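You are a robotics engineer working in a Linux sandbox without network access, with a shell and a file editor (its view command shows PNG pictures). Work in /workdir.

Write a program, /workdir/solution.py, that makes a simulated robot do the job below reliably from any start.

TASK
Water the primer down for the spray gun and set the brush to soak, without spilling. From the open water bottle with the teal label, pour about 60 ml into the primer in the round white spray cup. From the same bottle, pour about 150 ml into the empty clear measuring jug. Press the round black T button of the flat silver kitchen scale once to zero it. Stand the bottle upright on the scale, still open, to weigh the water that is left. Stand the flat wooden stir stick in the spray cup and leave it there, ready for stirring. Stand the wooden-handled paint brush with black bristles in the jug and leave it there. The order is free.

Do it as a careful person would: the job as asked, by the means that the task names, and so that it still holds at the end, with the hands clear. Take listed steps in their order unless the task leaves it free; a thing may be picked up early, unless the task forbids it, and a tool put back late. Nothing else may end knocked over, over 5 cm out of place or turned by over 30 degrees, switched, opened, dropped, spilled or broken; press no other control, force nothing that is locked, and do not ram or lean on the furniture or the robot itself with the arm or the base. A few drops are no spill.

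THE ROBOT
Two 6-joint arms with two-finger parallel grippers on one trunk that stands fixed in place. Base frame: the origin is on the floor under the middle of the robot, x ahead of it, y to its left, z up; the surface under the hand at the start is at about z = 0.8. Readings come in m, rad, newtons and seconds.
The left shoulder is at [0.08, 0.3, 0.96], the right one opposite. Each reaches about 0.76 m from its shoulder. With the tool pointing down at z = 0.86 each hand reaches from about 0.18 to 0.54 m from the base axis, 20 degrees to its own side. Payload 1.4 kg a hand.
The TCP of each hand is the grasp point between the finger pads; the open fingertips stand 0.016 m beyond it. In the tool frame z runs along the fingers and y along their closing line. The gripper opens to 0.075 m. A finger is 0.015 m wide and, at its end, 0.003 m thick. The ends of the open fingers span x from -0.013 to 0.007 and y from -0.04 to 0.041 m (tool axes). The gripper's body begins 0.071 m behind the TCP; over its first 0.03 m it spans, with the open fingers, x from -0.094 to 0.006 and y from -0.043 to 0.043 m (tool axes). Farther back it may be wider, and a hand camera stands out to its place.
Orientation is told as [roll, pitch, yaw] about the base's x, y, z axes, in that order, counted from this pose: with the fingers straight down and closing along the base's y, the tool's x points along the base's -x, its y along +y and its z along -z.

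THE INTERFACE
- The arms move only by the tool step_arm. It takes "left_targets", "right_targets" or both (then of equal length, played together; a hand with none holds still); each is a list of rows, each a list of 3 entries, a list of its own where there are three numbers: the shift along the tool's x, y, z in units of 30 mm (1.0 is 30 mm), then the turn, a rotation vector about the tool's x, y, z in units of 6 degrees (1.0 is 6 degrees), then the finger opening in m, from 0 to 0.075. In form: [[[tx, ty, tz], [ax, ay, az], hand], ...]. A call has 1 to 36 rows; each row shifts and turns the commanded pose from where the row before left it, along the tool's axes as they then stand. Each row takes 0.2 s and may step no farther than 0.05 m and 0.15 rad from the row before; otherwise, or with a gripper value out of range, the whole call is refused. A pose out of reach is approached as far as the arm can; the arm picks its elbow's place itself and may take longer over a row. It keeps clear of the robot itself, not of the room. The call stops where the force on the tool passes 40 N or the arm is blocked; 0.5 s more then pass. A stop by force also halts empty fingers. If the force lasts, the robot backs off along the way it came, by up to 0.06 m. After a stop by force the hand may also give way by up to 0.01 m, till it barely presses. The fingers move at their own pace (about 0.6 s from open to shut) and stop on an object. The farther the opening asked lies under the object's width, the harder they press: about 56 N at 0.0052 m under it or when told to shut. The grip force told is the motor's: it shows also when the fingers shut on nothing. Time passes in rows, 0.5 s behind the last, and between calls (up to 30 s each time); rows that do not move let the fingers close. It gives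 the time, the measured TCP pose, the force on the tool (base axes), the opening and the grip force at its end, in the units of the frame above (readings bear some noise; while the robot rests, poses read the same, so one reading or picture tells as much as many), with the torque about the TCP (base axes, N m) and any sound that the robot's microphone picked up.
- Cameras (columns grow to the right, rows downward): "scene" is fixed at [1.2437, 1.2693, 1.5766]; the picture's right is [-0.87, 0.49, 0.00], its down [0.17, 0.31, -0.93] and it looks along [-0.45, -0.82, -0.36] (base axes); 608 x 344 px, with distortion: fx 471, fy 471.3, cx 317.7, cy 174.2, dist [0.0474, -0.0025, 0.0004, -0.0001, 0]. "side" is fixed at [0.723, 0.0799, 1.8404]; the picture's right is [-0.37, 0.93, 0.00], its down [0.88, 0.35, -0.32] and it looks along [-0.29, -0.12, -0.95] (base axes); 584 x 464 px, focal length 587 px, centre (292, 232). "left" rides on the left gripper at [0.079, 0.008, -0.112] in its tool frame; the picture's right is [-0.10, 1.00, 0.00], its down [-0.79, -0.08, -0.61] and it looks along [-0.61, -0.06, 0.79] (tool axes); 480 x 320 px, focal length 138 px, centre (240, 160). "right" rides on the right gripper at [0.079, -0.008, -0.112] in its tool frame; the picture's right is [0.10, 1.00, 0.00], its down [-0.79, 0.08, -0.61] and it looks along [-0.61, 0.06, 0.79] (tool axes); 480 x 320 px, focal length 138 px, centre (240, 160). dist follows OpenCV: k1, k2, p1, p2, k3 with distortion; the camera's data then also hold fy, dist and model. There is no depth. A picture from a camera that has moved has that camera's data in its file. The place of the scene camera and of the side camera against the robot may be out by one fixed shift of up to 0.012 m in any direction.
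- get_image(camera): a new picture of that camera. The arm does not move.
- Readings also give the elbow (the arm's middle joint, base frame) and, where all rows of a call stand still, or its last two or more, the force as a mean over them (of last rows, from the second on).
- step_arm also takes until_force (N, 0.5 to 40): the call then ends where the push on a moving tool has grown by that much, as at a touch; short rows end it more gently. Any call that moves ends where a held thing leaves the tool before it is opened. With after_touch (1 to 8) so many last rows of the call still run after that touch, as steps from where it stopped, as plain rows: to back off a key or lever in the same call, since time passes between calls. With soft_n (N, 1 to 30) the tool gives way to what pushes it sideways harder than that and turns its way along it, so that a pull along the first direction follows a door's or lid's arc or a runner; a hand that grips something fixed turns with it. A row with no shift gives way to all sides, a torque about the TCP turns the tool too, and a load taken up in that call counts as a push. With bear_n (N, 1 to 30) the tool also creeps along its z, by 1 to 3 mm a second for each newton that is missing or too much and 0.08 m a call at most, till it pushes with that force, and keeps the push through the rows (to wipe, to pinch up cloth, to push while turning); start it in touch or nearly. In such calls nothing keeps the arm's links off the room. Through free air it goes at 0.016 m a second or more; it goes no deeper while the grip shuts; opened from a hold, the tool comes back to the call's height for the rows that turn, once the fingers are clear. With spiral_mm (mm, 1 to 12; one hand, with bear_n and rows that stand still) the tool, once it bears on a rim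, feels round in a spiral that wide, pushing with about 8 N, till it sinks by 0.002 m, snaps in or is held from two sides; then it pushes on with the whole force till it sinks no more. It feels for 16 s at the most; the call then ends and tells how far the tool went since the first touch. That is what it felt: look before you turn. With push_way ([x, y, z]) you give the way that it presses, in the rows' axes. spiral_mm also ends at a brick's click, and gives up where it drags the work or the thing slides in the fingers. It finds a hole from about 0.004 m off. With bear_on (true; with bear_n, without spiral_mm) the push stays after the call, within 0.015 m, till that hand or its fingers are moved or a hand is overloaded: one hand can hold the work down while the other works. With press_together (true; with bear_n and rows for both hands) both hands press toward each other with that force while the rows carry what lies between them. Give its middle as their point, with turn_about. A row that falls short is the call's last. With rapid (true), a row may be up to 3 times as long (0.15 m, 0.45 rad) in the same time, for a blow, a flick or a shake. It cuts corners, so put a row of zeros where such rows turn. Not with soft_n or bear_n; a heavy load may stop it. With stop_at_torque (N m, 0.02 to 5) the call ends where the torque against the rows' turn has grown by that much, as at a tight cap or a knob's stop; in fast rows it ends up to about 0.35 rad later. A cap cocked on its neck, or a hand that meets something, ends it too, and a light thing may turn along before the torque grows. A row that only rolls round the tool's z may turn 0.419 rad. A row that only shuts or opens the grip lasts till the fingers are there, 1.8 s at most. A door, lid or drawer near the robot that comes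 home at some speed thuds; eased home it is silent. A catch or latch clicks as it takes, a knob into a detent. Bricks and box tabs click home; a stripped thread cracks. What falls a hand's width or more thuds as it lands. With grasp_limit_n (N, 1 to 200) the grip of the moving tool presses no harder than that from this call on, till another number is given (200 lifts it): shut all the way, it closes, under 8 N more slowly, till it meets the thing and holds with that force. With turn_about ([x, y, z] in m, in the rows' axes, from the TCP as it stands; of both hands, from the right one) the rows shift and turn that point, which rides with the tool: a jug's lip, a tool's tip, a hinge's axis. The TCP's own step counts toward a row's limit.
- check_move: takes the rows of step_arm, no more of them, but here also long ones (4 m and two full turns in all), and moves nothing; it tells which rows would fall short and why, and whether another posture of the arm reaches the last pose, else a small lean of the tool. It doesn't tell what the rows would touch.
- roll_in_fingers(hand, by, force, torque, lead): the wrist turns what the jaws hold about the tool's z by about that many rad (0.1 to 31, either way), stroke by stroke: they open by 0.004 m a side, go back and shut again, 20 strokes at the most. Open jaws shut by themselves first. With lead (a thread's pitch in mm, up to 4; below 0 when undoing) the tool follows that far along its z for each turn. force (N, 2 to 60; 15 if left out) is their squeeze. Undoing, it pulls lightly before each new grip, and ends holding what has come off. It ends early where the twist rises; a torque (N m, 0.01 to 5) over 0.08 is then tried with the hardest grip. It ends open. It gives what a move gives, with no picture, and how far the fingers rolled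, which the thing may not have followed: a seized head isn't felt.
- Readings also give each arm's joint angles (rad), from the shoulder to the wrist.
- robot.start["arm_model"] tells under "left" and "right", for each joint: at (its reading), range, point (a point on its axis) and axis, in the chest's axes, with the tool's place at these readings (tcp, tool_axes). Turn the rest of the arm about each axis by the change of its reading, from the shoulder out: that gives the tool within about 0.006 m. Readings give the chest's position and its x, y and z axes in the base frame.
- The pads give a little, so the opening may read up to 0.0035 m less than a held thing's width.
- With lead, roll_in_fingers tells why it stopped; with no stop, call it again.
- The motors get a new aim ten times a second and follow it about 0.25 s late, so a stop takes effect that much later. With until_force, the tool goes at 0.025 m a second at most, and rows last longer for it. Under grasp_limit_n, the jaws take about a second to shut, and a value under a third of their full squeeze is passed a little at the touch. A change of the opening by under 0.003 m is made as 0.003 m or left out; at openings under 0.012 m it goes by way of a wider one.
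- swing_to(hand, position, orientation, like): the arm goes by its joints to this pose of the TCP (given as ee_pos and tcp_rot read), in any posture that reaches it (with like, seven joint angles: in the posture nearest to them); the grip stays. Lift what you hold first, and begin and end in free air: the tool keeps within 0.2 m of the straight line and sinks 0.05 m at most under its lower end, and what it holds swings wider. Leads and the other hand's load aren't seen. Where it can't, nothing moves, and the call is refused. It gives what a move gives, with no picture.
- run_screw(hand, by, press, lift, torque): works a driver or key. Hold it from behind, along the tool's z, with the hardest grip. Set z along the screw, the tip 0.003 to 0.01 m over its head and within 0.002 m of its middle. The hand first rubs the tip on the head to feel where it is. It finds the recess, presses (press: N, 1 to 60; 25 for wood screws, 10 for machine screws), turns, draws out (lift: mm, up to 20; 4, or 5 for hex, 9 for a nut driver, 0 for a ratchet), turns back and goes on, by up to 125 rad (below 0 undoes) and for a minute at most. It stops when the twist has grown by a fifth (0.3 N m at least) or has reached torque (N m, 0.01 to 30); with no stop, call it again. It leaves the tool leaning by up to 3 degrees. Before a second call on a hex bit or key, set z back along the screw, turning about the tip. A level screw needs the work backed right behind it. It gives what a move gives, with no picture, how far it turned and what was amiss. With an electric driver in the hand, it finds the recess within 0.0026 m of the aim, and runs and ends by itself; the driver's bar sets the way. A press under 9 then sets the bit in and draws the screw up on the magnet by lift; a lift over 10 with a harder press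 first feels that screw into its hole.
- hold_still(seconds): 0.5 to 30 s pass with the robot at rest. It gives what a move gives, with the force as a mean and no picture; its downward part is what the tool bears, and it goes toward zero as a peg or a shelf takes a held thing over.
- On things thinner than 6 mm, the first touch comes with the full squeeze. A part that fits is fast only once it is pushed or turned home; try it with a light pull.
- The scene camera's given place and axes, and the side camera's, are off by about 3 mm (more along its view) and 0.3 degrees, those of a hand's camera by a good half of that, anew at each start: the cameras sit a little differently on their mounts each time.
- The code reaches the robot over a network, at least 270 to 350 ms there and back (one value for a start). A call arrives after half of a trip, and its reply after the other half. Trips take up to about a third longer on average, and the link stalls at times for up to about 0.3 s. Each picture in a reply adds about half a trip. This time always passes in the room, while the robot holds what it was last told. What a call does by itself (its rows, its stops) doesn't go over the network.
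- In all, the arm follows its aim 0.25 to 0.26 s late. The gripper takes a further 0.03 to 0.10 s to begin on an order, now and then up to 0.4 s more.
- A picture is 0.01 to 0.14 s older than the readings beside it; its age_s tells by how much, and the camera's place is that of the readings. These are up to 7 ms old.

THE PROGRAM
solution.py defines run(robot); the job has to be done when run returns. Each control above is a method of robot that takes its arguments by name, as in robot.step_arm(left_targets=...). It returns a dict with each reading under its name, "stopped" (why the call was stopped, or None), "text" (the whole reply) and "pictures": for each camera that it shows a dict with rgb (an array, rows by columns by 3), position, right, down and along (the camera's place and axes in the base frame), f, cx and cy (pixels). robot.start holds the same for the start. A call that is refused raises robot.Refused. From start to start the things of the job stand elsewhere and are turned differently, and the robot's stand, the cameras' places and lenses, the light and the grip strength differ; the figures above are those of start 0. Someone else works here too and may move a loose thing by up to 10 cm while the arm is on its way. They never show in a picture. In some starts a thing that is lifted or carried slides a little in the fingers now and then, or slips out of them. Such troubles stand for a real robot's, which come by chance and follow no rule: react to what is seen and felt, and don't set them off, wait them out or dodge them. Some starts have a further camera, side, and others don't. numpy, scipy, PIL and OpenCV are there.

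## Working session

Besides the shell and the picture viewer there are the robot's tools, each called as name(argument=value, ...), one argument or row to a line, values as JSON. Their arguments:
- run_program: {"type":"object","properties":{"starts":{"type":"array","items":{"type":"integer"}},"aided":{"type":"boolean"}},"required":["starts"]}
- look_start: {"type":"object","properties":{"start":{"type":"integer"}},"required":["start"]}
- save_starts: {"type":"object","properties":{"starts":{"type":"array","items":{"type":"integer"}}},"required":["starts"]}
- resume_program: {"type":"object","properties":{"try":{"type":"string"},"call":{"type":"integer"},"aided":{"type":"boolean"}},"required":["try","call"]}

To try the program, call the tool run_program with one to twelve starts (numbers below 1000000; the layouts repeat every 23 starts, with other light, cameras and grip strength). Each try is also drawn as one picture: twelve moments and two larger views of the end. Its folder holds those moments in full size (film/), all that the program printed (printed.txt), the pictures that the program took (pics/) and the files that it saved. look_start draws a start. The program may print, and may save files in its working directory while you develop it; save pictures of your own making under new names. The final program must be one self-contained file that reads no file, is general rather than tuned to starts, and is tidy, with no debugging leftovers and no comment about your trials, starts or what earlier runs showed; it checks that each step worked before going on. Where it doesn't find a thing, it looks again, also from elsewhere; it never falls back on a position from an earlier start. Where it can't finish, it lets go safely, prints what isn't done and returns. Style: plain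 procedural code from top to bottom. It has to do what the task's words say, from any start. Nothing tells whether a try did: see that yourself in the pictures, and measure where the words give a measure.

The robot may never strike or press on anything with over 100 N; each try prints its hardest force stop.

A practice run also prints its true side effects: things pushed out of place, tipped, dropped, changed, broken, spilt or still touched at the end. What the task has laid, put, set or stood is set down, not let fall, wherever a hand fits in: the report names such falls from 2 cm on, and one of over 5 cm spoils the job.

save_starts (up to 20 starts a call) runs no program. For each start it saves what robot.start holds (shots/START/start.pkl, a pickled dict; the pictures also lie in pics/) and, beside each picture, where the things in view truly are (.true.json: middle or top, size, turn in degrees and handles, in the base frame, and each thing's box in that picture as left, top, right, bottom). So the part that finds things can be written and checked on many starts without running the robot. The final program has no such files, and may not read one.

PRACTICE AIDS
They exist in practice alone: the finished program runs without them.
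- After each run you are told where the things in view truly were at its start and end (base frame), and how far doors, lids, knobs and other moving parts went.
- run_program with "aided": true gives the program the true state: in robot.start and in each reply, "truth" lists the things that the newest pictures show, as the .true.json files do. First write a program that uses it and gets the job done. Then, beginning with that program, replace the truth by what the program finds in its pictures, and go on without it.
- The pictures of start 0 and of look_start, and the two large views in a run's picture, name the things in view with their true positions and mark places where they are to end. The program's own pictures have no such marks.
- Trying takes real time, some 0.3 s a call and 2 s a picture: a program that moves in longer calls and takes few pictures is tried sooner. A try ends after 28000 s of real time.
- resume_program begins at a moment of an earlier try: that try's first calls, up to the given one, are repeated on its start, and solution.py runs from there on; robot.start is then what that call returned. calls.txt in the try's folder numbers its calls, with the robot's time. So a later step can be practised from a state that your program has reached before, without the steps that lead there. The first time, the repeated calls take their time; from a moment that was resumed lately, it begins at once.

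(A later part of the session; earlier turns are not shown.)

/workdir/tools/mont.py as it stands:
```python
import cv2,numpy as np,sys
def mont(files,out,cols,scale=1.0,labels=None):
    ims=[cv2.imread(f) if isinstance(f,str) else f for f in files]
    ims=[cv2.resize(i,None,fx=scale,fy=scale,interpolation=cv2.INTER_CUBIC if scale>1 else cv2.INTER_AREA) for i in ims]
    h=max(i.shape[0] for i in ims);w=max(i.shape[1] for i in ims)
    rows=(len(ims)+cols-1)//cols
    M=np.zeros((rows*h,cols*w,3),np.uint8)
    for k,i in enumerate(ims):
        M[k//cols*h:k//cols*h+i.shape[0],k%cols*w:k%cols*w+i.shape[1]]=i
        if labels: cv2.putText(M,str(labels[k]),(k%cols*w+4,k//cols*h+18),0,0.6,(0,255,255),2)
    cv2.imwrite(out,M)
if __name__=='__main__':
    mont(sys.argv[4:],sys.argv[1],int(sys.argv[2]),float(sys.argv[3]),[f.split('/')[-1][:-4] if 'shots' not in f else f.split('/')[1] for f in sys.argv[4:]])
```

```bash
cd /workdir && cat src/e_find.py src/f_plan.py
```

```text
# ---------------------------------------------------------------- finding the things

SURE = {"scale": .45, "bottle": .3, "cup": .36, "jug": .22, "stick": .6, "brush": .42}  # least match


def holder(name):
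    return next((hand for hand in HANDS if S[hand]["holds"] == name), None)


def fixed_views():
    return [look(camera) for camera in S["fixed"]]


def over_pan(T):
    x, y, _ = (inv(S["things"]["scale"]) @ T)[:3, 3] - PAN
    return max(abs(x), abs(y)) < .055


def seek(views, name):
    """Search the whole bench for a thing; gives its pose and match."""
    found = (None, 0.0)
    for view in views:
        for guess in candidates(view, name, 3):
            if name == "bottle" and "scale" in S["things"] and over_pan(guess):
                guess = shift(z=PAN[2]) @ guess
            pose, match, seen = fit(views, name, guess, on_bench(name, .005))
            if seen > 30 and match > found[1]:
                found = (pose, match)
        if found[1] > SURE[name]:
            break
    return found


def survey(views):
    """Bring the places of the things that stand about up to date; gives those that have moved."""
    moved = []
    for name in SURE:
        if name in S["filled"] or holder(name):
            continue
        known, match = S["things"].get(name), 0.0
        if known is not None:
            pose, match, seen = fit(views, name, known, on_bench(name, .004))
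            if seen < 40:
                S["match"][name] = 0.0
                continue
        if match < max(SURE[name], .88 * S["match"].get(name, 0)):
            other, better = seek(views, name)
            if better > max(SURE[name], match + .04):
                pose, match = other, better
        S["match"][name] = match
        if match >= SURE[name]:
            S["things"][name] = pose
            if known is None or norm(pose[:3, 3] - known[:3, 3]) > .018:
                moved.append(name)
    return moved


# The display's signs as pen strokes: x and y by turns, in half millimetres, 22 to a digit.
STROKES = {
    "0": [11, 2, 5, 4, 4, 13, 6, 23, 11, 25, 16, 23, 18, 13, 17, 4, 11, 2],
    "1": [5, 6, 11, 2, 13, 2, 12, 25, 5, 25, 19, 25],
    "2": [4, 6, 6, 3, 11, 2, 16, 3, 17, 8, 16, 12, 7, 19, 3, 25, 19, 25],
    "3": [4, 5, 7, 3, 11, 2, 16, 3, 18, 7, 14, 13, 9, 13, 14, 13, 18, 18, 18, 23, 11, 25, 6, 24, 4, 21],
    "4": [15, 25, 16, 2, 14, 2, 1, 19, 20, 19],
    "5": [17, 2, 5, 2, 5, 13, 11, 11, 17, 13, 19, 18, 16, 24, 11, 25, 6, 24, 4, 22],
    "6": [17, 4, 12, 2, 6, 4, 3, 13, 5, 23, 11, 25, 17, 23, 18, 17, 15, 12, 11, 12, 5, 14],
    "7": [4, 2, 18, 2, 12, 12, 10, 18, 9, 25],
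    "8": [11, 13, 6, 11, 4, 6, 7, 2, 15, 3, 18, 6, 16, 11, 5, 15, 3, 21, 6, 24, 11, 26, 17, 24, 18, 20, 17, 15, 11, 13],
    "9": [4, 23, 10, 25, 16, 23, 19, 14, 16, 4, 11, 2, 5, 4, 4, 10, 6, 15, 11, 16, 17, 12],
    "g": [30, 11, 21, 8, 16, 10, 14, 17, 17, 24, 23, 25, 30, 21, 29, 8, 29, 28, 28, 32, 22, 34, 16, 32],
}


def numeral(grams):
    """How the scale's display shows a number of grams, at a quarter of a millimetre a pixel."""
    image, text = np.zeros((88, 216), np.float32), f"{grams}g"
    zoom = 2.03 if grams > 99 else 2.2
    for place, sign in enumerate(text):
        points = np.reshape(STROKES[sign], (-1, 2)) + (22 * place - 11 * len(text) - 6, -18)
        cv2.polylines(image, [np.int32(8 * (zoom * points + (106, 44)))], False, 1, 7, shift=3)
    return -blur(image, 3)


def read_display(view, scale):
    """The grams on the display of the scale at this pose, or None where they are not plain."""
    x, y = np.meshgrid(np.arange(-.04, .04, .00025), np.arange(.018, -.018, -.00025))
    grey = sample(view["rgb"], pixels(view, carry(scale, stack(x, y, 0) + DISPLAY))).mean(2).astype(np.float32)
    grey /= blur(cv2.dilate(grey, np.ones((25, 25))), 6) + 1
    numerals = [numeral(grams) for grams in range(600)]
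    best = max(numerals, key=lambda image: cv2.matchTemplate(grey, image, cv2.TM_CCOEFF_NORMED).max())
    column, row = cv2.minMaxLoc(cv2.matchTemplate(grey, best, cv2.TM_CCOEFF_NORMED))[3]
    try:
        _, warp = cv2.findTransformECC(best, grey, np.float32([[1, 0, column], [0, 1, row]]), cv2.MOTION_AFFINE)
    except cv2.error:
        return None
    text = cv2.warpAffine(grey, warp, best.shape[::-1], flags=cv2.INTER_LINEAR | cv2.WARP_INVERSE_MAP)
    matches = np.array([np.corrcoef(text.ravel(), image.ravel())[0, 1] for image in numerals])
    grams = int(matches.argmax())
    rival = matches[abs(np.arange(600) - grams) > 3].max()
    return grams if matches[grams] > max(.88, rival + .008) else None


# ---------------------------------------------------------------- keeping clear

def distance_table(profile):
    """The distance from a round thing, for each millimetre of radius and height."""
    radius, z = np.mgrid[:300, :400] / 1000
    inside = (z <= profile[-1, 0]) & (radius <= np.interp(z, *profile.T))
    return (distance_transform_edt(~inside) - distance_transform_edt(inside)) / 1000


TABLES = {name: distance_table(PROFILE[name]) for name in ROUND}
# A vessel with all the room that a flat thing may take while it leans in it.
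FILLED = {"jug": distance_table(np.vstack([PROFILE["jug"], [[.17, .085], [.225, .06]]])),
          "cup": distance_table(np.vstack([PROFILE["cup"], [[.28, .1], [.31, .06]]]))}
COLLAR = distance_table(np.array([[.135, .098], [.137, .07], [.145, .07]]))  # where the jug's handle may be
HALF = {"scale": (.085, .11), "stick": (.1525, .014), "brush": (.11, .0255)}


def room(name, spheres, table=None):
    """How far the nearest of some spheres stays from a thing."""
    x, y, z = np.moveaxis(carry(inv(S["things"][name]), spheres[..., :3]), -1, 0)
    if name in ROUND:
        if table is None:
            table = FILLED[name] if name in S["filled"].values() else TABLES[name]
        gaps = table[np.minimum(1000 * np.hypot(x, y), 299).astype(int), np.clip(1000 * z, 0, 399).astype(int)]
    else:
        middle = THICK[name] / 2
        gaps = norm(np.maximum(stack(abs(x) - HALF[name][0], abs(y) - HALF[name][1], abs(z - middle) - middle), 0))
    return (gaps - spheres[..., 3]).min(-1)


def filling(name):
    """Spheres that fill a thing that can be carried."""
    place, radius = PROFILE[name].T
    along = np.linspace(place[0] + .7 * radius[0], place[-1] - .7 * radius[-1], 12)
    size = np.interp(along, place, radius)
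    return stack(0, 0, along, size) if name in ROUND else stack(along, 0, THICK[name] / 2, size)


FORBIDDEN = 100


def crowding(spare):
    """A cost that is zero above 1 and forbidding below 0."""
    return np.maximum(1 - spare, 0) ** 2 + FORBIDDEN * (spare < 0) * (1 - spare)


def nearness(spheres, skip):
    """The cost of spheres that come near the bench or the things on it, other than those in skip."""
    gaps = [room(name, spheres) for name in S["things"] if name not in skip]
    if "bench" not in skip:
        gaps.append((spheres[..., 2] - spheres[..., 3]).min(-1) - TABLE)
    cost = 4 * crowding((np.array(gaps) - .002) / .03).sum(0)
    if "jug" in S["things"] and "jug" not in skip:
        cost = cost + 2 * np.maximum(1 - room("jug", spheres, COLLAR) / .02, 0) ** 2
    return cost


def risk(hand, T, gap, skip=(), load=None):
    """The cost of tool poses: joints near their limits, the arm or its load (spheres) near things."""
    q, spheres = angles(hand, T), body(hand, T, gap)
    if load is not None:
        spheres = np.concatenate([spheres, placed(T, load)], -2)
    spare = np.minimum(q - LOW, HIGH - q) / (.15, .15, .5, .15, .15, .15)
    return crowding(spare).sum(-1) + nearness(spheres, skip)


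def cheapest(cost, *ranges, count=250):
    """The values within their ranges that cost least, by a narrowing random search, and that cost."""
    rng, (low, high) = np.random.default_rng(0), np.transpose(ranges)
    tries = np.vstack([(low + high) / 2, rng.uniform(low, high, (2 * count, len(low)))])
    for width in (.15, .1, .06, .035, .02, 0):
        costs = cost(*tries.T)
        elite = tries[np.argsort(costs)[:8]]
        tries = elite[np.arange(count) % 8] + rng.normal(size=(count, len(low))) * width * (high - low)
        tries = np.vstack([elite[:1], np.clip(tries, low, high)])
    return elite[0], costs.min()


def plan(what, cost, *ranges, **options):
    values, least = cheapest(cost, *ranges, **options)
    if least >= FORBIDDEN:
        raise Trouble("no room to " + what)
    return values


def load_of(hand):
    """The spheres of what a hand holds, in the tool's frame."""
    return placed(S[hand]["grip"], filling(S[hand]["holds"])) if S[hand]["holds"] else None


def tilt_of(T):
    return np.arccos(np.clip(T[..., 2, 2], -1, 1))


def travel(hand, goal, gap=None):
    """Go through free air to a pose, bending the way round what stands in it."""
    arm = S[hand]
    start, end, part = arm["q"], angles(hand, goal), np.linspace(0, 1, 21)[:, None]
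    waves = np.sin(np.pi * part * (1, 2, 3)) / (1, 2, 4)

    def ways(*bends):
        return start + part * (end - start) + waves @ stack(*bends).reshape(-1, 3, 6)

    def cost(*bends):
        T = tool(hand, ways(*bends))
        total = risk(hand, T[:, 1:-1], arm["gap"], (arm["holds"],), load_of(hand)).sum(1)
        if arm["holds"] == "bottle":
            tilt = tilt_of(T @ arm["grip"])
            total += crowding((np.maximum(tilt[:, 0], tilt[:, -1]) - tilt.max(1)) / .1 + 1)
        return total + (stack(*bends) ** 2).sum(-1)

    bends = np.zeros(18)
    if cost(*bends[:, None])[0] > .3:
        bends = plan("move the arm", cost, *18 * [(-.6, .6)], count=120)
    follow(hand, paced(hand, ways(*bends)[0], .025 if arm["holds"] else .04), gap)


def park(hand):
    """Take a hand out of the cameras' way."""
    arm, side = S[hand], 1 if hand == "left" else -1
    if arm["holds"]:
        travel(hand, shift(.45, side * .45, 1.1) @ aim(side * .4, .2))
    else:
        travel(hand, shift(.29, side * .45, 1.05) @ aim(side * .6, 1.0))
    command = arm["command"]
    S["last"] = S["robot"].swing_to(
        hand=hand, position=command[:3, 3].tolist(), like=list(S["last"][hand + "_joint angles"]),
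        orientation=Rotation.from_matrix((command @ DOWN)[:3, :3]).as_euler("xyz").tolist())


def back_off(hand):
    """Draw a hand clear of what it was working at: an empty one backwards, a laden one upwards."""
    arm, start = S[hand], target(hand)

    def pose(back, up):
        return shift(z=up) @ start @ shift(z=-back)

    def cost(back, up):
        part = np.linspace(.25, 1, 4)[:, None]
        T = pose(part * back, part * up)
        return risk(hand, T, arm["gap"], (arm["holds"],), load_of(hand)).sum(0) + 10 * (back + up)

    way, _ = cheapest(cost, (0, 0 if arm["holds"] else .1), (0, .2))
    glide(hand, pose(*way))
```

```bash
cd /workdir && cat src/g_task.py
```

```text
# ---------------------------------------------------------------- looking before acting

CLOSE = {"bottle": .25, "scale": .4, "stick": .4, "brush": .35}  # least match in a hand's picture
LOOKOUTS = (("left", .5, .15), ("right", .45, -.15), ("left", .42, .33), ("right", .4, -.35), ("left", .65, .15))


def need(*names):
    """Make sure that these things are known; those that are not are looked for from above."""
    for hand, x, y in LOOKOUTS:
        if all(name in S["things"] for name in names):
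            return
        if not S[hand]["holds"]:
            travel(hand, shift(x, y, 1.1) @ aim(0, 1.45 - 2 * (x - .4)))
            view = look(hand)
            calibrate(hand, view, reading(hand))
            survey([view])
            park(hand)
    for name in names:
        if name not in S["things"]:
            raise Trouble(f"the {name} is nowhere to be seen")


def arrive(hand, pose, gap=None, at=None):
    """Go to a pose in free air, and make sure that nothing was moved meanwhile, least of all the thing at."""
    travel(hand, pose, gap)
    views = fixed_views()
    moved = survey(views)
    if at and S["match"][at] < .7 * SURE[at]:
        moved.append(at)
    if moved:
        raise Trouble(f"the {moved[0]} is not where it was")
    return views


def sight(hand, name):
    """Take a thing's place from the camera of the hand that is about to touch it."""
    view, known = look(hand), S["things"][name]
    if name == "bottle":
        middle = known @ shift(z=.1)
        pose, match, _ = fit([view], name, known, (.006, .006, .004, .025, .025, 0), middle)
        pose = shift(*(pose @ shift(z=.1) - middle)[:2, 3]) @ known
    else:
        calibrate(hand, view, reading(hand))
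        pose, match, _ = fit([view], name, known, on_bench(name, .004))
    if match < CLOSE[name]:
        raise Trouble(f"the {name} is not where it was")
    S["things"][name] = pose


def check_hold(hand, views=()):
    """Make sure that the hand still has its thing, and see where that really is."""
    arm = S[hand]
    name, T = arm["holds"], tool(hand)
    if opening(hand) < .012:
        raise Trouble(f"the {name} has slipped out")
    if name != "bottle":
        view = {**look(hand), "loads": []}
        pose, match, _ = fit([view], name, T @ arm["grip"], (.006, .001, .002, .04, .04, .03), T @ shift(z=TIP))
        if match > CLOSE[name]:
            arm["grip"] = inv(T) @ pose
    if views:
        views, known = [{**view, "loads": []} for view in views], T @ arm["grip"]
        swing = (0, .04, 0) if name == "bottle" else (.02, .04, .02)
        pose, match, _ = fit(views, name, known, (.007, .004, .005, *swing), T)
        if name == "bottle" and norm(untwist(inv(known) @ pose)[3:]) < .045:
            pose, match, _ = fit(views, name, known, (.007, .004, .005, 0, 0, 0), T)
        if match > CLOSE[name]:
            arm["grip"] = inv(T) @ pose


def shut(hand, name, force, widths):
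    """Close the fingers on a thing and make sure that they have it."""
    gap = S[hand]["gap"]
    stay(hand, 1, gap=0, grasp_limit_n=force)
    stay(hand, 3)
    if not widths[0] < opening(hand) < widths[1]:
        stay(hand, 1, gap=gap)
        raise Trouble(f"the fingers missed the {name}")
    S[hand].update(holds=name, grip=inv(tool(hand)) @ S["things"][name])


def let_go(hand, gap):
    stay(hand, 5, load=0.0)
    stay(hand, 1, gap=gap)
    S[hand]["holds"] = None


# ---------------------------------------------------------------- the scale

def zero_scale():
    """Press the T button till it clicks."""
    hand = "left"

    def touch(yaw, pitch):
        button = carry(S["things"]["scale"], [BUTTON])[0]
        return shift(*button) @ aim(yaw, pitch) @ shift(x=-.004, z=-TIP)

    def cost(yaw, pitch):
        T = touch(yaw, pitch)
        return risk(hand, T, 0, ("scale", "bench")) + risk(hand, shift(z=.07) @ T, 0) + .1 * yaw ** 2

    if S["clicked"]:
        return
    need("scale")
    way = plan("press the button", cost, (-1.5, 1.5), (1.3, 1.42))
    arrive(hand, shift(z=.07) @ touch(*way), 0)
    for height in (.025, .008):
        sight(hand, "scale")
        glide(hand, shift(z=height) @ touch(*way))
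    for depth in (.007, .012, .018):
        glide(hand, shift(z=-depth) @ touch(*way), .004)
        S["clicked"] = "click" in S["last"]["text"]
        if S["clicked"]:
            break
    glide(hand, shift(z=.06) @ touch(*way))
    if not S["clicked"]:
        raise Trouble("the button did not click")


def read_scale():
    """The grams that the scale shows, read from close above, if need be from either side."""
    hand = "left"

    def pose(yaw, pitch, distance):
        display = shift(*carry(S["things"]["scale"], [DISPLAY])[0])
        return display @ aim(yaw, pitch) @ turn(y=-.1) @ shift(z=-distance) @ turn(y=.1) @ shift(-.079, 0, .112)

    def cost(yaw, pitch, distance):
        return risk(hand, pose(yaw, pitch, distance), WIDE) + 40 * distance - pitch + .1 * yaw ** 2

    for yaws in ((-1.7, 0), (0, 1.7)):
        way, least = cheapest(cost, yaws, (.9, 1.57), (.14, .25))
        if least < FORBIDDEN:
            travel(hand, pose(*way), WIDE)
            for _ in range(2):
                view = look(hand)
                spread = (.006, .006, .004, .025, .025, .04)
                grams = read_display(view, fit([view], "scale", S["things"]["scale"], spread, tool(hand))[0])
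                if grams is not None and EMPTY < grams < S.get("grams", 600) + 4:
                    return grams
    raise Trouble("the scale cannot be read")


# ---------------------------------------------------------------- the bottle

WANTED = {"jug": 150, "cup": 60}  # ml
NEAR_ENOUGH = {"jug": 8, "cup": 5}
LIP, MOUTH = .011, .199  # the radius and height of the bottle's opening
EMPTY = 20  # the bare bottle's grams
LINGER = 18  # the ml that still stand above the lip when a pour ends


def on_scale():
    bottle = S["things"]["bottle"]
    return not holder("bottle") and over_pan(bottle) and bottle[2, 3] > TABLE + PAN[2] / 2


def take_bottle():
    hand = "left"

    def grasp(yaw, pitch, height):
        x, y, z = S["things"]["bottle"][:3, 3]
        return shift(x, y, z + height) @ aim(yaw, pitch) @ shift(z=.004)

    def before(T):
        return shift(z=.03) @ T @ shift(z=-.11)

    def cost(*way):
        T = grasp(*way)
        near = sum(risk(hand, pose, WIDE, ("bottle",)) for pose in (T, shift(z=.06) @ T, T @ shift(z=-.06)))
        return near + risk(hand, before(T), WIDE)

    ranges = ((.22, .22), (.09, .09)) if on_scale() else ((0, .28), (.085, .12))
    way = plan("take the bottle", cost, (-1.4, 1.2), *ranges)
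    arrive(hand, before(grasp(*way)), WIDE)
    sight(hand, "bottle")
    glide(hand, grasp(*way) @ shift(z=-.06))
    sight(hand, "bottle")
    glide(hand, grasp(*way))
    S["things"]["bottle"] = shift(*S["things"]["bottle"][:3, 3]) @ turn(z=way[0])
    shut(hand, "bottle", 12, (.048, .066))
    stay(hand, 5, load=.0098 * S.get("grams", 360))
    glide(hand, shift(z=.06) @ target(hand))
    check_hold(hand)


def stand_bottle(foot, at=None):
    """Stand the held bottle at the place that foot() gives, and draw the hand back."""
    hand, arm = "left", S["left"]

    def stand(yaw):
        return shift(*foot()) @ turn(z=yaw) @ inv(arm["grip"])

    def cost(yaw):
        T, skip = stand(yaw), ("bottle",)
        return (risk(hand, T, WIDE, skip) + risk(hand, T @ shift(z=-.08), WIDE, skip)
                + risk(hand, shift(z=.045) @ T, WIDE, skip, load_of(hand)))

    yaw, = plan("stand the bottle", cost, (-1.4, 1.2))
    check_hold(hand, arrive(hand, shift(z=.045) @ stand(yaw), at=at))
    glide(hand, shift(z=-.004) @ stand(yaw), .008)
    let_go(hand, WIDE)
    S["things"]["bottle"] = shift(*foot())
    glide(hand, target(hand) @ shift(z=-.08))


def capacity(tilt):
    """The millilitres that stay in the bottle at a tilt."""
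    z = np.arange(.0015, MOUTH, .001)
    radius = np.interp(z, *PROFILE["bottle"].T) - .0008
    level = np.clip((LIP - (MOUTH - z) / np.tan(tilt)) / radius, -1, 1)
    return (radius ** 2 * (np.arccos(level) - level * np.sqrt(1 - level ** 2))).sum() * 1000


def tilt_for(grams):
    """The tilt that a pour has to end at to leave the bottle with this weight."""
    tilts = np.arange(100, 20, -.5) * DEG
    return np.interp(grams - EMPTY - LINGER, [capacity(tilt) for tilt in tilts], tilts)


def pour(vessel):
    """Tip the held bottle over a vessel, to a tilt that falls safely short of too much, and back."""
    hand, arm = "left", S["left"]
    rest = S["grams"] - WANTED[vessel] + S["poured"][vessel]
    first, full = tilt_for(S["grams"] + LINGER) - 14 * DEG, tilt_for(rest) + S.get("bias", 0)

    def tipped(tilt, toward, spin, height, rise):
        lip = shift(z=PROFILE[vessel][-1, 0] + height + rise * (full - tilt)) @ turn(z=toward) @ shift(x=-.008)
        bottle = lip @ turn(y=tilt) @ shift(x=-LIP, z=-MOUTH) @ turn(z=np.pi / 2 + spin)
        return shift(*S["things"][vessel][:3, 3]) @ bottle @ inv(arm["grip"])

    def cost(toward, spin, height, rise):
        T = tipped(np.linspace(first, full, 4)[:, None], toward, spin, height, rise)
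        return risk(hand, T, .056, ("bottle",), load_of(hand)).mean(0) + 60 * height + 10 * rise + 8 * spin ** 2

    # The tilt is only repeatable in the posture in which its bias was weighed.
    same = S["way"].get(vessel)
    ranges = np.transpose([same, same]) if same else ((-2.9, -.8), (-.7, .1))
    way = plan("pour", cost, *ranges, (.03, .1), (0, .15))
    doubt = 2 if same else 18 if "bias" in S else 42
    last = tilt_for(rest + doubt) + S.get("bias", 0)
    check_hold(hand, arrive(hand, tipped(first, *way), at=vessel))
    glide(hand, tipped(first, *way))
    S["pouring"] = (vessel, None)
    follow(hand, angles(hand, tipped(np.linspace(first, last - 2 * DEG, 16), *way)))
    more = last - tilt_of(tool(hand) @ arm["grip"])
    tilts = last - 2 * DEG + np.clip(more, .5 * DEG, 4 * DEG) * np.linspace(.2, 1, 5)
    follow(hand, angles(hand, tipped(tilts, *way)))
    S["last"] = S["robot"].hold_still(seconds=8)
    S["pouring"], S["way"] = (vessel, tilt_of(tool(hand) @ arm["grip"])), {vessel: tuple(way[:2])}
    follow(hand, angles(hand, tipped(np.linspace(tilts[-1], first, 11)[1:], *way)))
    S["pouring"] += ("over",)


def weigh():
    """Stand the bottle on the scale, and book what it has lost since it last stood there."""
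    if not on_scale():
        if not holder("bottle"):
            take_bottle()
        stand_bottle(lambda: carry(S["things"]["scale"], [PAN])[0], "scale")
    grams = read_scale()
    if S["pouring"]:
        vessel, tilt = S["pouring"][:2]
        S["poured"][vessel] += S["grams"] - grams
        if tilt:
            S["bias"] = tilt - tilt_for(grams)
    S["grams"], S["pouring"] = grams, None


def share_water():
    """Pour and weigh by turns till both vessels have their share; the bottle stays on the scale."""
    need("scale", "bottle", "cup", "jug")
    if "grams" not in S or S["pouring"]:
        weigh()
    for vessel in WANTED:
        for _ in range(6):
            if S["poured"][vessel] >= WANTED[vessel] - NEAR_ENOUGH[vessel]:
                break
            if not holder("bottle"):
                take_bottle()
            pour(vessel)
            weigh()
        else:
            raise Trouble(f"the {vessel} does not fill")
    if not on_scale():
        weigh()
    park("left")


# ---------------------------------------------------------------- the stick and the brush

PLACES = {"stick": (-.12, 0), "brush": (-.085, -.065)}  # where along its length each may be held
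SLANTS = {"stick": (-.08, .08), "brush": (-.1, .35)}
LEANS = {"stick": (.05, .14), "brush": (.1, .25)}


def pinch(place, slant):
    """The tool in the frame of a flat thing, with its camera towards the working end."""
    return shift(x=place) @ turn(x=np.pi) @ turn(y=slant) @ shift(z=-TIP)


def gap_for(name, place):
    return 2 * max(np.interp(place + np.array([-.01, 0, .01]), *PROFILE[name].T)) + .016


def standing(name, vessel, yaw, lean):
    """A flat thing on its working end in a vessel, leaning towards yaw."""
    floor = shift(*S["things"][vessel][:3, 3] + .004 * UP) @ turn(z=yaw) @ shift(x=-.004)
    return floor @ aim(0, lean) @ turn(x=np.pi) @ shift(x=-HALF[name][0], z=-THICK[name] / 2)


def pick_cost(hand, name, lying, place, slant):
    T, gap = lying @ pinch(place, slant), gap_for(name, np.mean(place))
    return risk(hand, T, gap, (name, "bench")) + risk(hand, T @ shift(z=-.05), gap, (name,))


def stand_cost(hand, name, vessel, hold, yaw, lean):
    T = standing(name, vessel, yaw, lean) @ hold
    return sum(risk(hand, pose, WIDE, (name,))
               for pose in (T, shift(z=PROFILE[vessel][-1, 0] + .03) @ T, shift(z=.03) @ T @ shift(z=-.06)))


def pick(hand, name, place, slant):
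    """Take a flat thing off the bench by its edges."""
    def above(height):
        return S["things"][name] @ pinch(place, slant) @ shift(z=-height)

    gap = gap_for(name, place)
    arrive(hand, shift(z=.03) @ above(.05), gap)
    sight(hand, name)
    glide(hand, above(.03))
    sight(hand, name)
    glide(hand, above(-.004), .01)
    shut(hand, name, 40, (gap - .028, gap - .008))
    glide(hand, target(hand) @ shift(z=-.05), .01)
    check_hold(hand)


def lay(hand, lying):
    """Lay the held flat thing on the bench at this pose."""
    name, gap = S[hand]["holds"], min(opening(hand) + .018, WIDE)
    down = lying @ inv(S[hand]["grip"])
    travel(hand, down @ shift(z=-.045))
    glide(hand, shift(z=-.003) @ down, .01)
    let_go(hand, gap)
    S["things"][name] = lying
    glide(hand, target(hand) @ shift(z=-.06))


def turn_brush(hand):
    """Lay the brush so that the hand has room at its handle."""
    name, place = "brush", .033

    def laid(yaw, forward, aside):
        return shift(forward, aside) @ S["things"][name] @ shift(x=place) @ turn(z=yaw) @ shift(x=-place)

    def cost(slant, *move):
        lying = laid(*move)
        return (pick_cost(hand, name, S["things"][name], place, slant) + pick_cost(hand, name, lying, place, slant)
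                + pick_cost(hand, name, lying, -.078, .2) + nearness(placed(lying, filling(name)), (name, "bench"))
                + slant ** 2 + move[0] ** 2 + 100 * (move[1] ** 2 + move[2] ** 2))

    slant, *move = plan("turn the brush", cost, (-.45, .1), (-1, 1), (0, .05), (-.08, .08))
    pick(hand, name, place, slant)
    lay(hand, laid(*move))


def take_flat(name, vessel):
    """Pick a flat thing up with the hand and in the way that will let it be stood in the vessel."""
    def choose():
        options = []
        for hand in HANDS:
            def cost(place, slant, yaw, lean):
                return (pick_cost(hand, name, S["things"][name], place, slant) + slant ** 2 + 30 * place ** 2
                        + stand_cost(hand, name, vessel, pinch(place, slant), yaw, lean))
            way, least = cheapest(cost, PLACES[name], SLANTS[name], (-1.5, 1.5), LEANS[name])
            options.append((least, hand, way[0], way[1]))
        return min(options)

    least, hand, place, slant = choose()
    if name == "brush" and least > 2:
        turn_brush("right")
        least, hand, place, slant = choose()
    if least >= FORBIDDEN:
        raise Trouble(f"no room to take the {name}")
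    pick(hand, name, place, slant)


def stand_in(name, vessel):
    """Stand a flat thing in a vessel, working end down."""
    if name in S["filled"]:
        return
    need(name, vessel)
    if not holder(name):
        take_flat(name, vessel)
    hand = holder(name)
    arm, depth = S[hand], PROFILE[vessel][-1, 0]
    way = plan(f"stand the {name}", lambda yaw, lean: stand_cost(hand, name, vessel, inv(arm["grip"]), yaw, lean),
               (-1.5, 1.5), LEANS[name])

    def inside(height):
        return shift(z=height) @ standing(name, vessel, *way) @ inv(arm["grip"])

    check_hold(hand, arrive(hand, inside(depth + .035), at=vessel))
    glide(hand, inside(depth + .012))
    check_hold(hand, fixed_views())
    glide(hand, inside(depth + .012))
    glide(hand, inside(depth - .025), .006)
    if tool(hand)[2, 3] > target(hand)[2, 3] + .012:
        raise Trouble(f"the {name} has caught on the rim")
    glide(hand, inside(-.006), .01)
    let_go(hand, WIDE)
    glide(hand, shift(z=.03) @ target(hand) @ shift(z=-.06))
    S["filled"][name] = vessel
    del S["things"][name]
    park(hand)


# ---------------------------------------------------------------- the job

def begin(robot):
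    """Take the hands out of the way, set the cameras right and find the things."""
    cameras = [camera for camera in ("side", "scene") if camera in robot.start["pictures"]]
    S.clear()
    S.update(robot=robot, last=robot.start, fixed=dict.fromkeys(cameras, np.eye(4)), things={}, match={}, filled={},
             clicked=False, poured=dict.fromkeys(WANTED, 0), pouring=None, way={})
    for hand in HANDS:
        S[hand] = dict(offset=np.eye(4), skew=np.eye(4), sure=False, way=np.zeros(6), gap=WIDE,
                       holds=None, grip=np.eye(4), load=0.0)
        adopt(hand)
    first = {hand: (view_of(hand, robot.start["pictures"][hand]), reading(hand)) for hand in HANDS}
    for hand in HANDS:
        glide(hand, shift(z=.1) @ target(hand), .03)
        park(hand)
    views = fixed_views()
    S["bench"] = flatten(views[0], views[0]["T"])
    for camera, view in zip(cameras[1:], views[1:]):
        correction, match = register(view, view["T"][:3, 3], .008, .006)
        if match > .17:
            S["fixed"][camera], view["T"] = correction, correction @ view["T"]
    for hand in HANDS:
        calibrate(hand, *first[hand])
    survey(views)


def recover():
    """After a mishap, draw both hands clear and look at everything afresh."""
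    S["way"] = {}
    for hand in HANDS:
        if S[hand]["holds"] and opening(hand) < .012:
            S[hand].update(holds=None, load=0.0)
        back_off(hand)
        park(hand)
    survey(fixed_views())
    for name in list(S["things"]):
        if not holder(name) and S["match"][name] < .7 * SURE[name]:
            del S["things"][name]


def put_back():
    """Set what the hands still hold down where it was taken from."""
    for hand in HANDS:
        name = S[hand]["holds"]
        if name == "bottle":
            stand_bottle(lambda: S["things"]["bottle"][:3, 3])
        elif name:
            lay(hand, S["things"][name])
        if name:
            park(hand)


def attempt(step, times):
    """Do a step, starting afresh after each mishap; gives whether it was done."""
    for count in range(times):
        try:
            if count:
                recover()
            step()
            return True
        except (Trouble, S["robot"].Refused) as trouble:
            print("Mishap:", trouble)
    return False


def run(robot):
    begin(robot)
    steps = {"zeroing the scale": zero_scale, "pouring and weighing the water": share_water,
             "standing the brush in the jug": lambda: stand_in("brush", "jug"),
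             "standing the stick in the cup": lambda: stand_in("stick", "cup")}
    for what, step in steps.items():
        if not attempt(step, 6):
            print("Not done:", what)
            attempt(put_back, 3)
    print(f"By the scale, the jug got {S['poured']['jug']} ml and the cup {S['poured']['cup']} ml.")
```

```bash
cd /workdir && cat dev/tail.py; echo ------; cat dev/resume.py; echo ------; cat tools/env.py; echo -----; cat tools/lp.py; ls runs 2>/dev/null; ls -d */
```

```text
# ================= development logging only =================
import pickle as _pk, os as _os, time as _time, traceback as _tb, copy as _copy
_NAME={'bottle':'water bottle','cup':'spray cup','jug':'measuring jug','scale':'kitchen scale','stick':'stir stick','brush':'paint brush'}
_L=[];_TR={};_O=open('out.txt','w');_T0=_time.time();_D=[0]
np.set_printoptions(linewidth=200,suppress=True,precision=3)
def _say(*a): print(' '*_D[0]+' '.join(str(x) for x in a),file=_O,flush=True)
def _snap(): return _copy.deepcopy({k:v for k,v in S.items() if k not in('robot','bench','last')})
class _Robot:
    Refused=Exception
    def __init__(s,r):
        s.r=r;s.Refused=r.Refused;s.start=r.start
        if _os.path.exists('/workdir/dev/noside'): s.start={**r.start,'pictures':{k:v for k,v in r.start['pictures'].items() if k!='side'}}
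        s.note('start',{},r.start)
    def note(s,k,kw,r):
        for t in r.get('truth',[]): _TR[t['name']]=t
        _L.append({**r,'tag':k,'kw':{a:b for a,b in kw.items() if 'targets' not in a},'S':_snap(),'read':{a:b for a,b in S.get('last',r).items() if a not in('pictures','truth')},'tr':dict(_TR)})
        x=[l for l in r['text'].split('\n') if l and not l.startswith(('t:','left_','right_','chest','left joints allow','right joints allow','taken'))]
        if x and k!='start': _say('!',len(_L)-1,x)
        return r
    def __getattr__(s,k): return lambda **kw:s.note(k,kw,getattr(s.r,k)(**kw))
def _mm(v): return (np.asarray(v)*1e3).round().astype(int)
def _wrap(name,after=None,indent=False):
    f=globals()[name]
    def g(*a,**k):
        if indent: _say(f'> {name}',*[x if isinstance(x,str) else round(x,3) for x in a if isinstance(x,(str,float))],f'#{len(_L)} t={S.get("last",{}).get("t")} real={_time.time()-_T0:.0f}');_D[0]+=1
        try: r=f(*a,**k)
        except Trouble as e:
            if indent: _say('TROUBLE',e)
            raise
        finally:
            if indent: _D[0]-=1
        if after: after(r,*a,**k)
        return r
    globals()[name]=g
def _cen(name,P): return carry(P,[(0,0,{'bottle':.1,'cup':.06,'jug':.073}.get(name) or THICK[name]/2)])[0]
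def _fit(r,views,name,guess,spread,frame=None):
    if _Q: _Q[-1].append((name,r));return
    o=f'fit {name} {"+".join(str(v["cam"]) for v in views)} q={r[1]:.2f} w={r[2]:.0f} moved {_mm(_cen(name,r[0])-_cen(name,guess))} {(untwist(inv(guess)@r[0])[3:]/DEG).round(1)}'
    t=_TR.get(_NAME[name])
    if t: o+=f' | vs truth {_mm(_cen(name,r[0])-t["centre"])} tilt {tilt_of(r[0])/DEG:.1f}/{t["tilt"]}'
    _say(o)
_Q=[]
_wrap('fit',_fit)
_survey=survey
def survey(views):
    _Q.append([])
    try: r=_survey(views)
    finally: F=_Q.pop()
    o='survey'
    for n in SURE:
        f=[x[1] for x in F if x[0]==n]
        if f:
            o+=f' {n[:3]} {f[0][1]:.2f}/{f[0][2]:.0f}'+(f'>{max(x[1] for x in f):.2f}' if len(f)>1 else '')
            t=_TR.get(_NAME[n])
            if t and n in S['things'] and n!='jug': o+=str(_mm(_cen(n,S['things'][n])-t['centre'])[:2])
    _say(o,r or '');return r
def _v(r,camera,picture): r['cam']=f'{camera}{len(_L)-1}'
_wrap('view_of',_v)
_wrap('calibrate',lambda r,h,*a:_say('cal',h,r,_mm(S[h]['offset'][:3,3]),(untwist(S[h]['skew'])[3:]/DEG).round(1),f'q={_R[0]:.2f}'))
_R=[0]
_wrap('register',lambda r,*a:_R.__setitem__(0,r[1]))
_wrap('cheapest',lambda r,*a,**k:_say('plan',r[0].round(3) if len(r[0])<9 else 'bent',f'cost {r[1]:.2f}'))
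def _fol(r,h,path,*a,**k):
    e=tool(h)@inv(target(h))
    _say(f'  {h[0]} #{len(_L)-1} n={len(path)} at',target(h)[:3,3].round(3),'err',_mm(tool(h)[:3,3]-target(h)[:3,3]),(untwist(e)[3:]/DEG).round(1),'op',opening(h),S['last'][h+'_gripper_force'],'F',S['last'][h+'_contact_force'])
_wrap('follow',_fol)
_wrap('read_display',lambda r,*a:_say('display',r))
_wrap('weigh',lambda r,*a:_say('WEIGH',S['grams'],S['poured'],'bias',round(S.get('bias',0)/DEG,2)))
_wrap('pour',lambda r,*a:_say('POURED',S['pouring'][0],'tilt',round(S['pouring'][1]/DEG,2),'true',_TR.get('water bottle',{}).get('tilt')))
if _os.path.exists('/workdir/dev/dry'): zero_scale=share_water=lambda:None
if _os.path.exists('/workdir/dev/wet'): stand_in=lambda *a:None
for _n in ('begin','zero_scale','read_scale','take_bottle','stand_bottle','pour','pick','turn_brush','stand_in','park','recover','seek','lay','put_back'):
    if _n in globals(): _wrap(_n,indent=_n!='seek')
_run=run
def run(robot):
    try: _run(_Robot(robot));fixed_views()
    except Exception: _say(_tb.format_exc());print(_tb.format_exc()[-300:])
    finally:
        _say('END',S.get('poured'),S.get('grams'),'t',S['last']['t'],'real',round(_time.time()-_T0),'calls',len(_L));pass
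        _pk.dump(_L,open('log.pkl','wb'))
def _restore(robot,name,i):
    import glob
    L=_pk.load(open(glob.glob(f'/workdir/runs/{name}*/log.pkl')[0],'rb'))
    r=next(r for r in L if r['tag']=='get_image');S.clear();S.update(_copy.deepcopy(r['S']));S['last']=r['read']
    c=list(r['pictures'])[0];v=view_of(c,r['pictures'][c]);b=flatten(v,v['T'])
    S.update(_copy.deepcopy(L[i]['S']));S.update(bench=b,robot=robot,last=robot.start);return L
if _os.path.exists('/workdir/dev/resume.py'): exec(open('/workdir/dev/resume.py').read())
------
def _run(robot):
    L=_restore(robot,'011_start0',52);S['things']['stick']=L[53]['S']['things']['stick']
    global follow
    real=follow
    def piece(hand,path,gap=None):
        for k in range(0,len(path),3):
            real(hand,path[k:k+3],gap)
            _say(k,path[k:k+3][-1].round(2),(solve(hand,reading(hand))-path[k:k+3][-1]).round(2),S['last']['right_torque'])
            if k>=27: look('scene')
    follow=piece
    travel('right',shift(z=.03)@S['things']['stick']@pinch(-.054,-.059)@shift(z=-.05),.044)
------
import sys,os,glob,pickle,json,time
sys.path[:0]=['/workdir/tools']
import numpy as np,cv2
from mont import mont
from summ import truth
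from lp import load,pics
np.set_printoptions(linewidth=200,suppress=True,precision=3)
G={}
exec(compile(''.join(open(f).read() for f in sorted(glob.glob('/workdir/src/*.py'))),'/workdir/all.py','exec'),G)
open('/workdir/all.py','w').write(''.join(open(f).read() for f in sorted(glob.glob('/workdir/src/*.py'))))
globals().update({k:v for k,v in G.items() if not k.startswith('__') and k not in('load',)})
def start(s): return pickle.load(open(f'/workdir/shots/{s}/start.pkl','rb'))
STARTS=sorted(int(x) for x in os.listdir('/workdir/shots'))
NAME={'bottle':'water bottle','cup':'spray cup','jug':'measuring jug','scale':'kitchen scale','stick':'stir stick','brush':'paint brush'}
def rawview(p):
    v=dict(p);R=np.stack([p['right'],p['down'],p['along']],1);U,_,V=np.linalg.svd(R);T=shift(*p['position']);T[:3,:3]=U@V;v['T']=T;v['robot']=np.zeros((0,4));v['loads']=[];return v
def tpose(t,n):
    T=shift(t['centre'][0],t['centre'][1],t['foot_top_z'][0])@turn(z=t['yaw']*DEG)
    if n=='jug': T=T@shift(x=-.0135)
    return T
def draw(v,items,k=3,size=70,c=None):
    im=cv2.resize(v['rgb'][...,::-1],None,fx=k,fy=k,interpolation=cv2.INTER_CUBIC)
    for n,T in items:
        P=carry(T,outline(n,(inv(T)@v['T'])[:3,3])[:,:3]);uv=pixels(v,P);hid=hidden(v,P)
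        for (x,y),h in zip(uv,hid): cv2.circle(im,(int((x+.5)*k),int((y+.5)*k)),1,(255,0,255) if h else (0,0,255),-1)
    if size is None: return im
    c=((uv.min(0)+uv.max(0))/2 if c is None else c)*k
    return cv2.getRectSubPix(im,(2*size*k,2*size*k),(float(c[0]),float(c[1])))
def setup(d,side=True):
    S.clear();S.update(last=d,fixed={c:np.eye(4) for c in (('side','scene') if side else ('scene',))},things={},match={},filled={})
    for h in HANDS:
        S[h]=dict(offset=np.eye(4),skew=np.eye(4),grip=np.eye(4),sure=False,way=np.zeros(6),load=0.,gap=.075,holds=None);adopt(h)
def ready(s):
    d=start(s);setup(d);a,S['fixed'],off=pickle.load(open(f'/workdir/v/cal_{s}.pkl','rb'))
    for h in HANDS: S[h].update(a[h])
    T=truth(s);return {c:view_of(c,p) for c,p in d['pictures'].items()},{n:shift(*off)@tpose(T[NAME[n]],n) for n in NAME if NAME[n] in T}
-----
import pickle,sys,cv2,numpy as np
sys.path.insert(0,'/workdir/tools');from mont import mont
def load(run):
    import glob
    return pickle.load(open(glob.glob(f'/workdir/runs/{run}*/log.pkl')[0],'rb'))
def pics(log): return [(i,r['tag'],c,p) for i,r in enumerate(log) for c,p in r.get('pictures',{}).items()]
if __name__=='__main__':
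    P=pics(load(sys.argv[1]));sel=sys.argv[4:]
    if not sel: print([(i,t,c) for i,t,c,p in P]);sys.exit()
    Q=[x for s in sel for x in P if s in(str(x[0]),x[1]+':'+x[2],':'+x[2])]
    mont([x[3]['rgb'][...,::-1].copy() for x in Q],'/workdir/v/a.png',int(sys.argv[2]),float(sys.argv[3]),[f'{x[0]} {x[1]}' for x in Q])
003_start0
006_start3
007_start3
008_start1
008_start116
008_start24
008_start47
008_start70
008_start93
009_start11
010_start1
011_start0
011_start1
012_start0
__pycache__/
dev/
pics/
runs/
shots/
src/
start0/
tools/
v/
```

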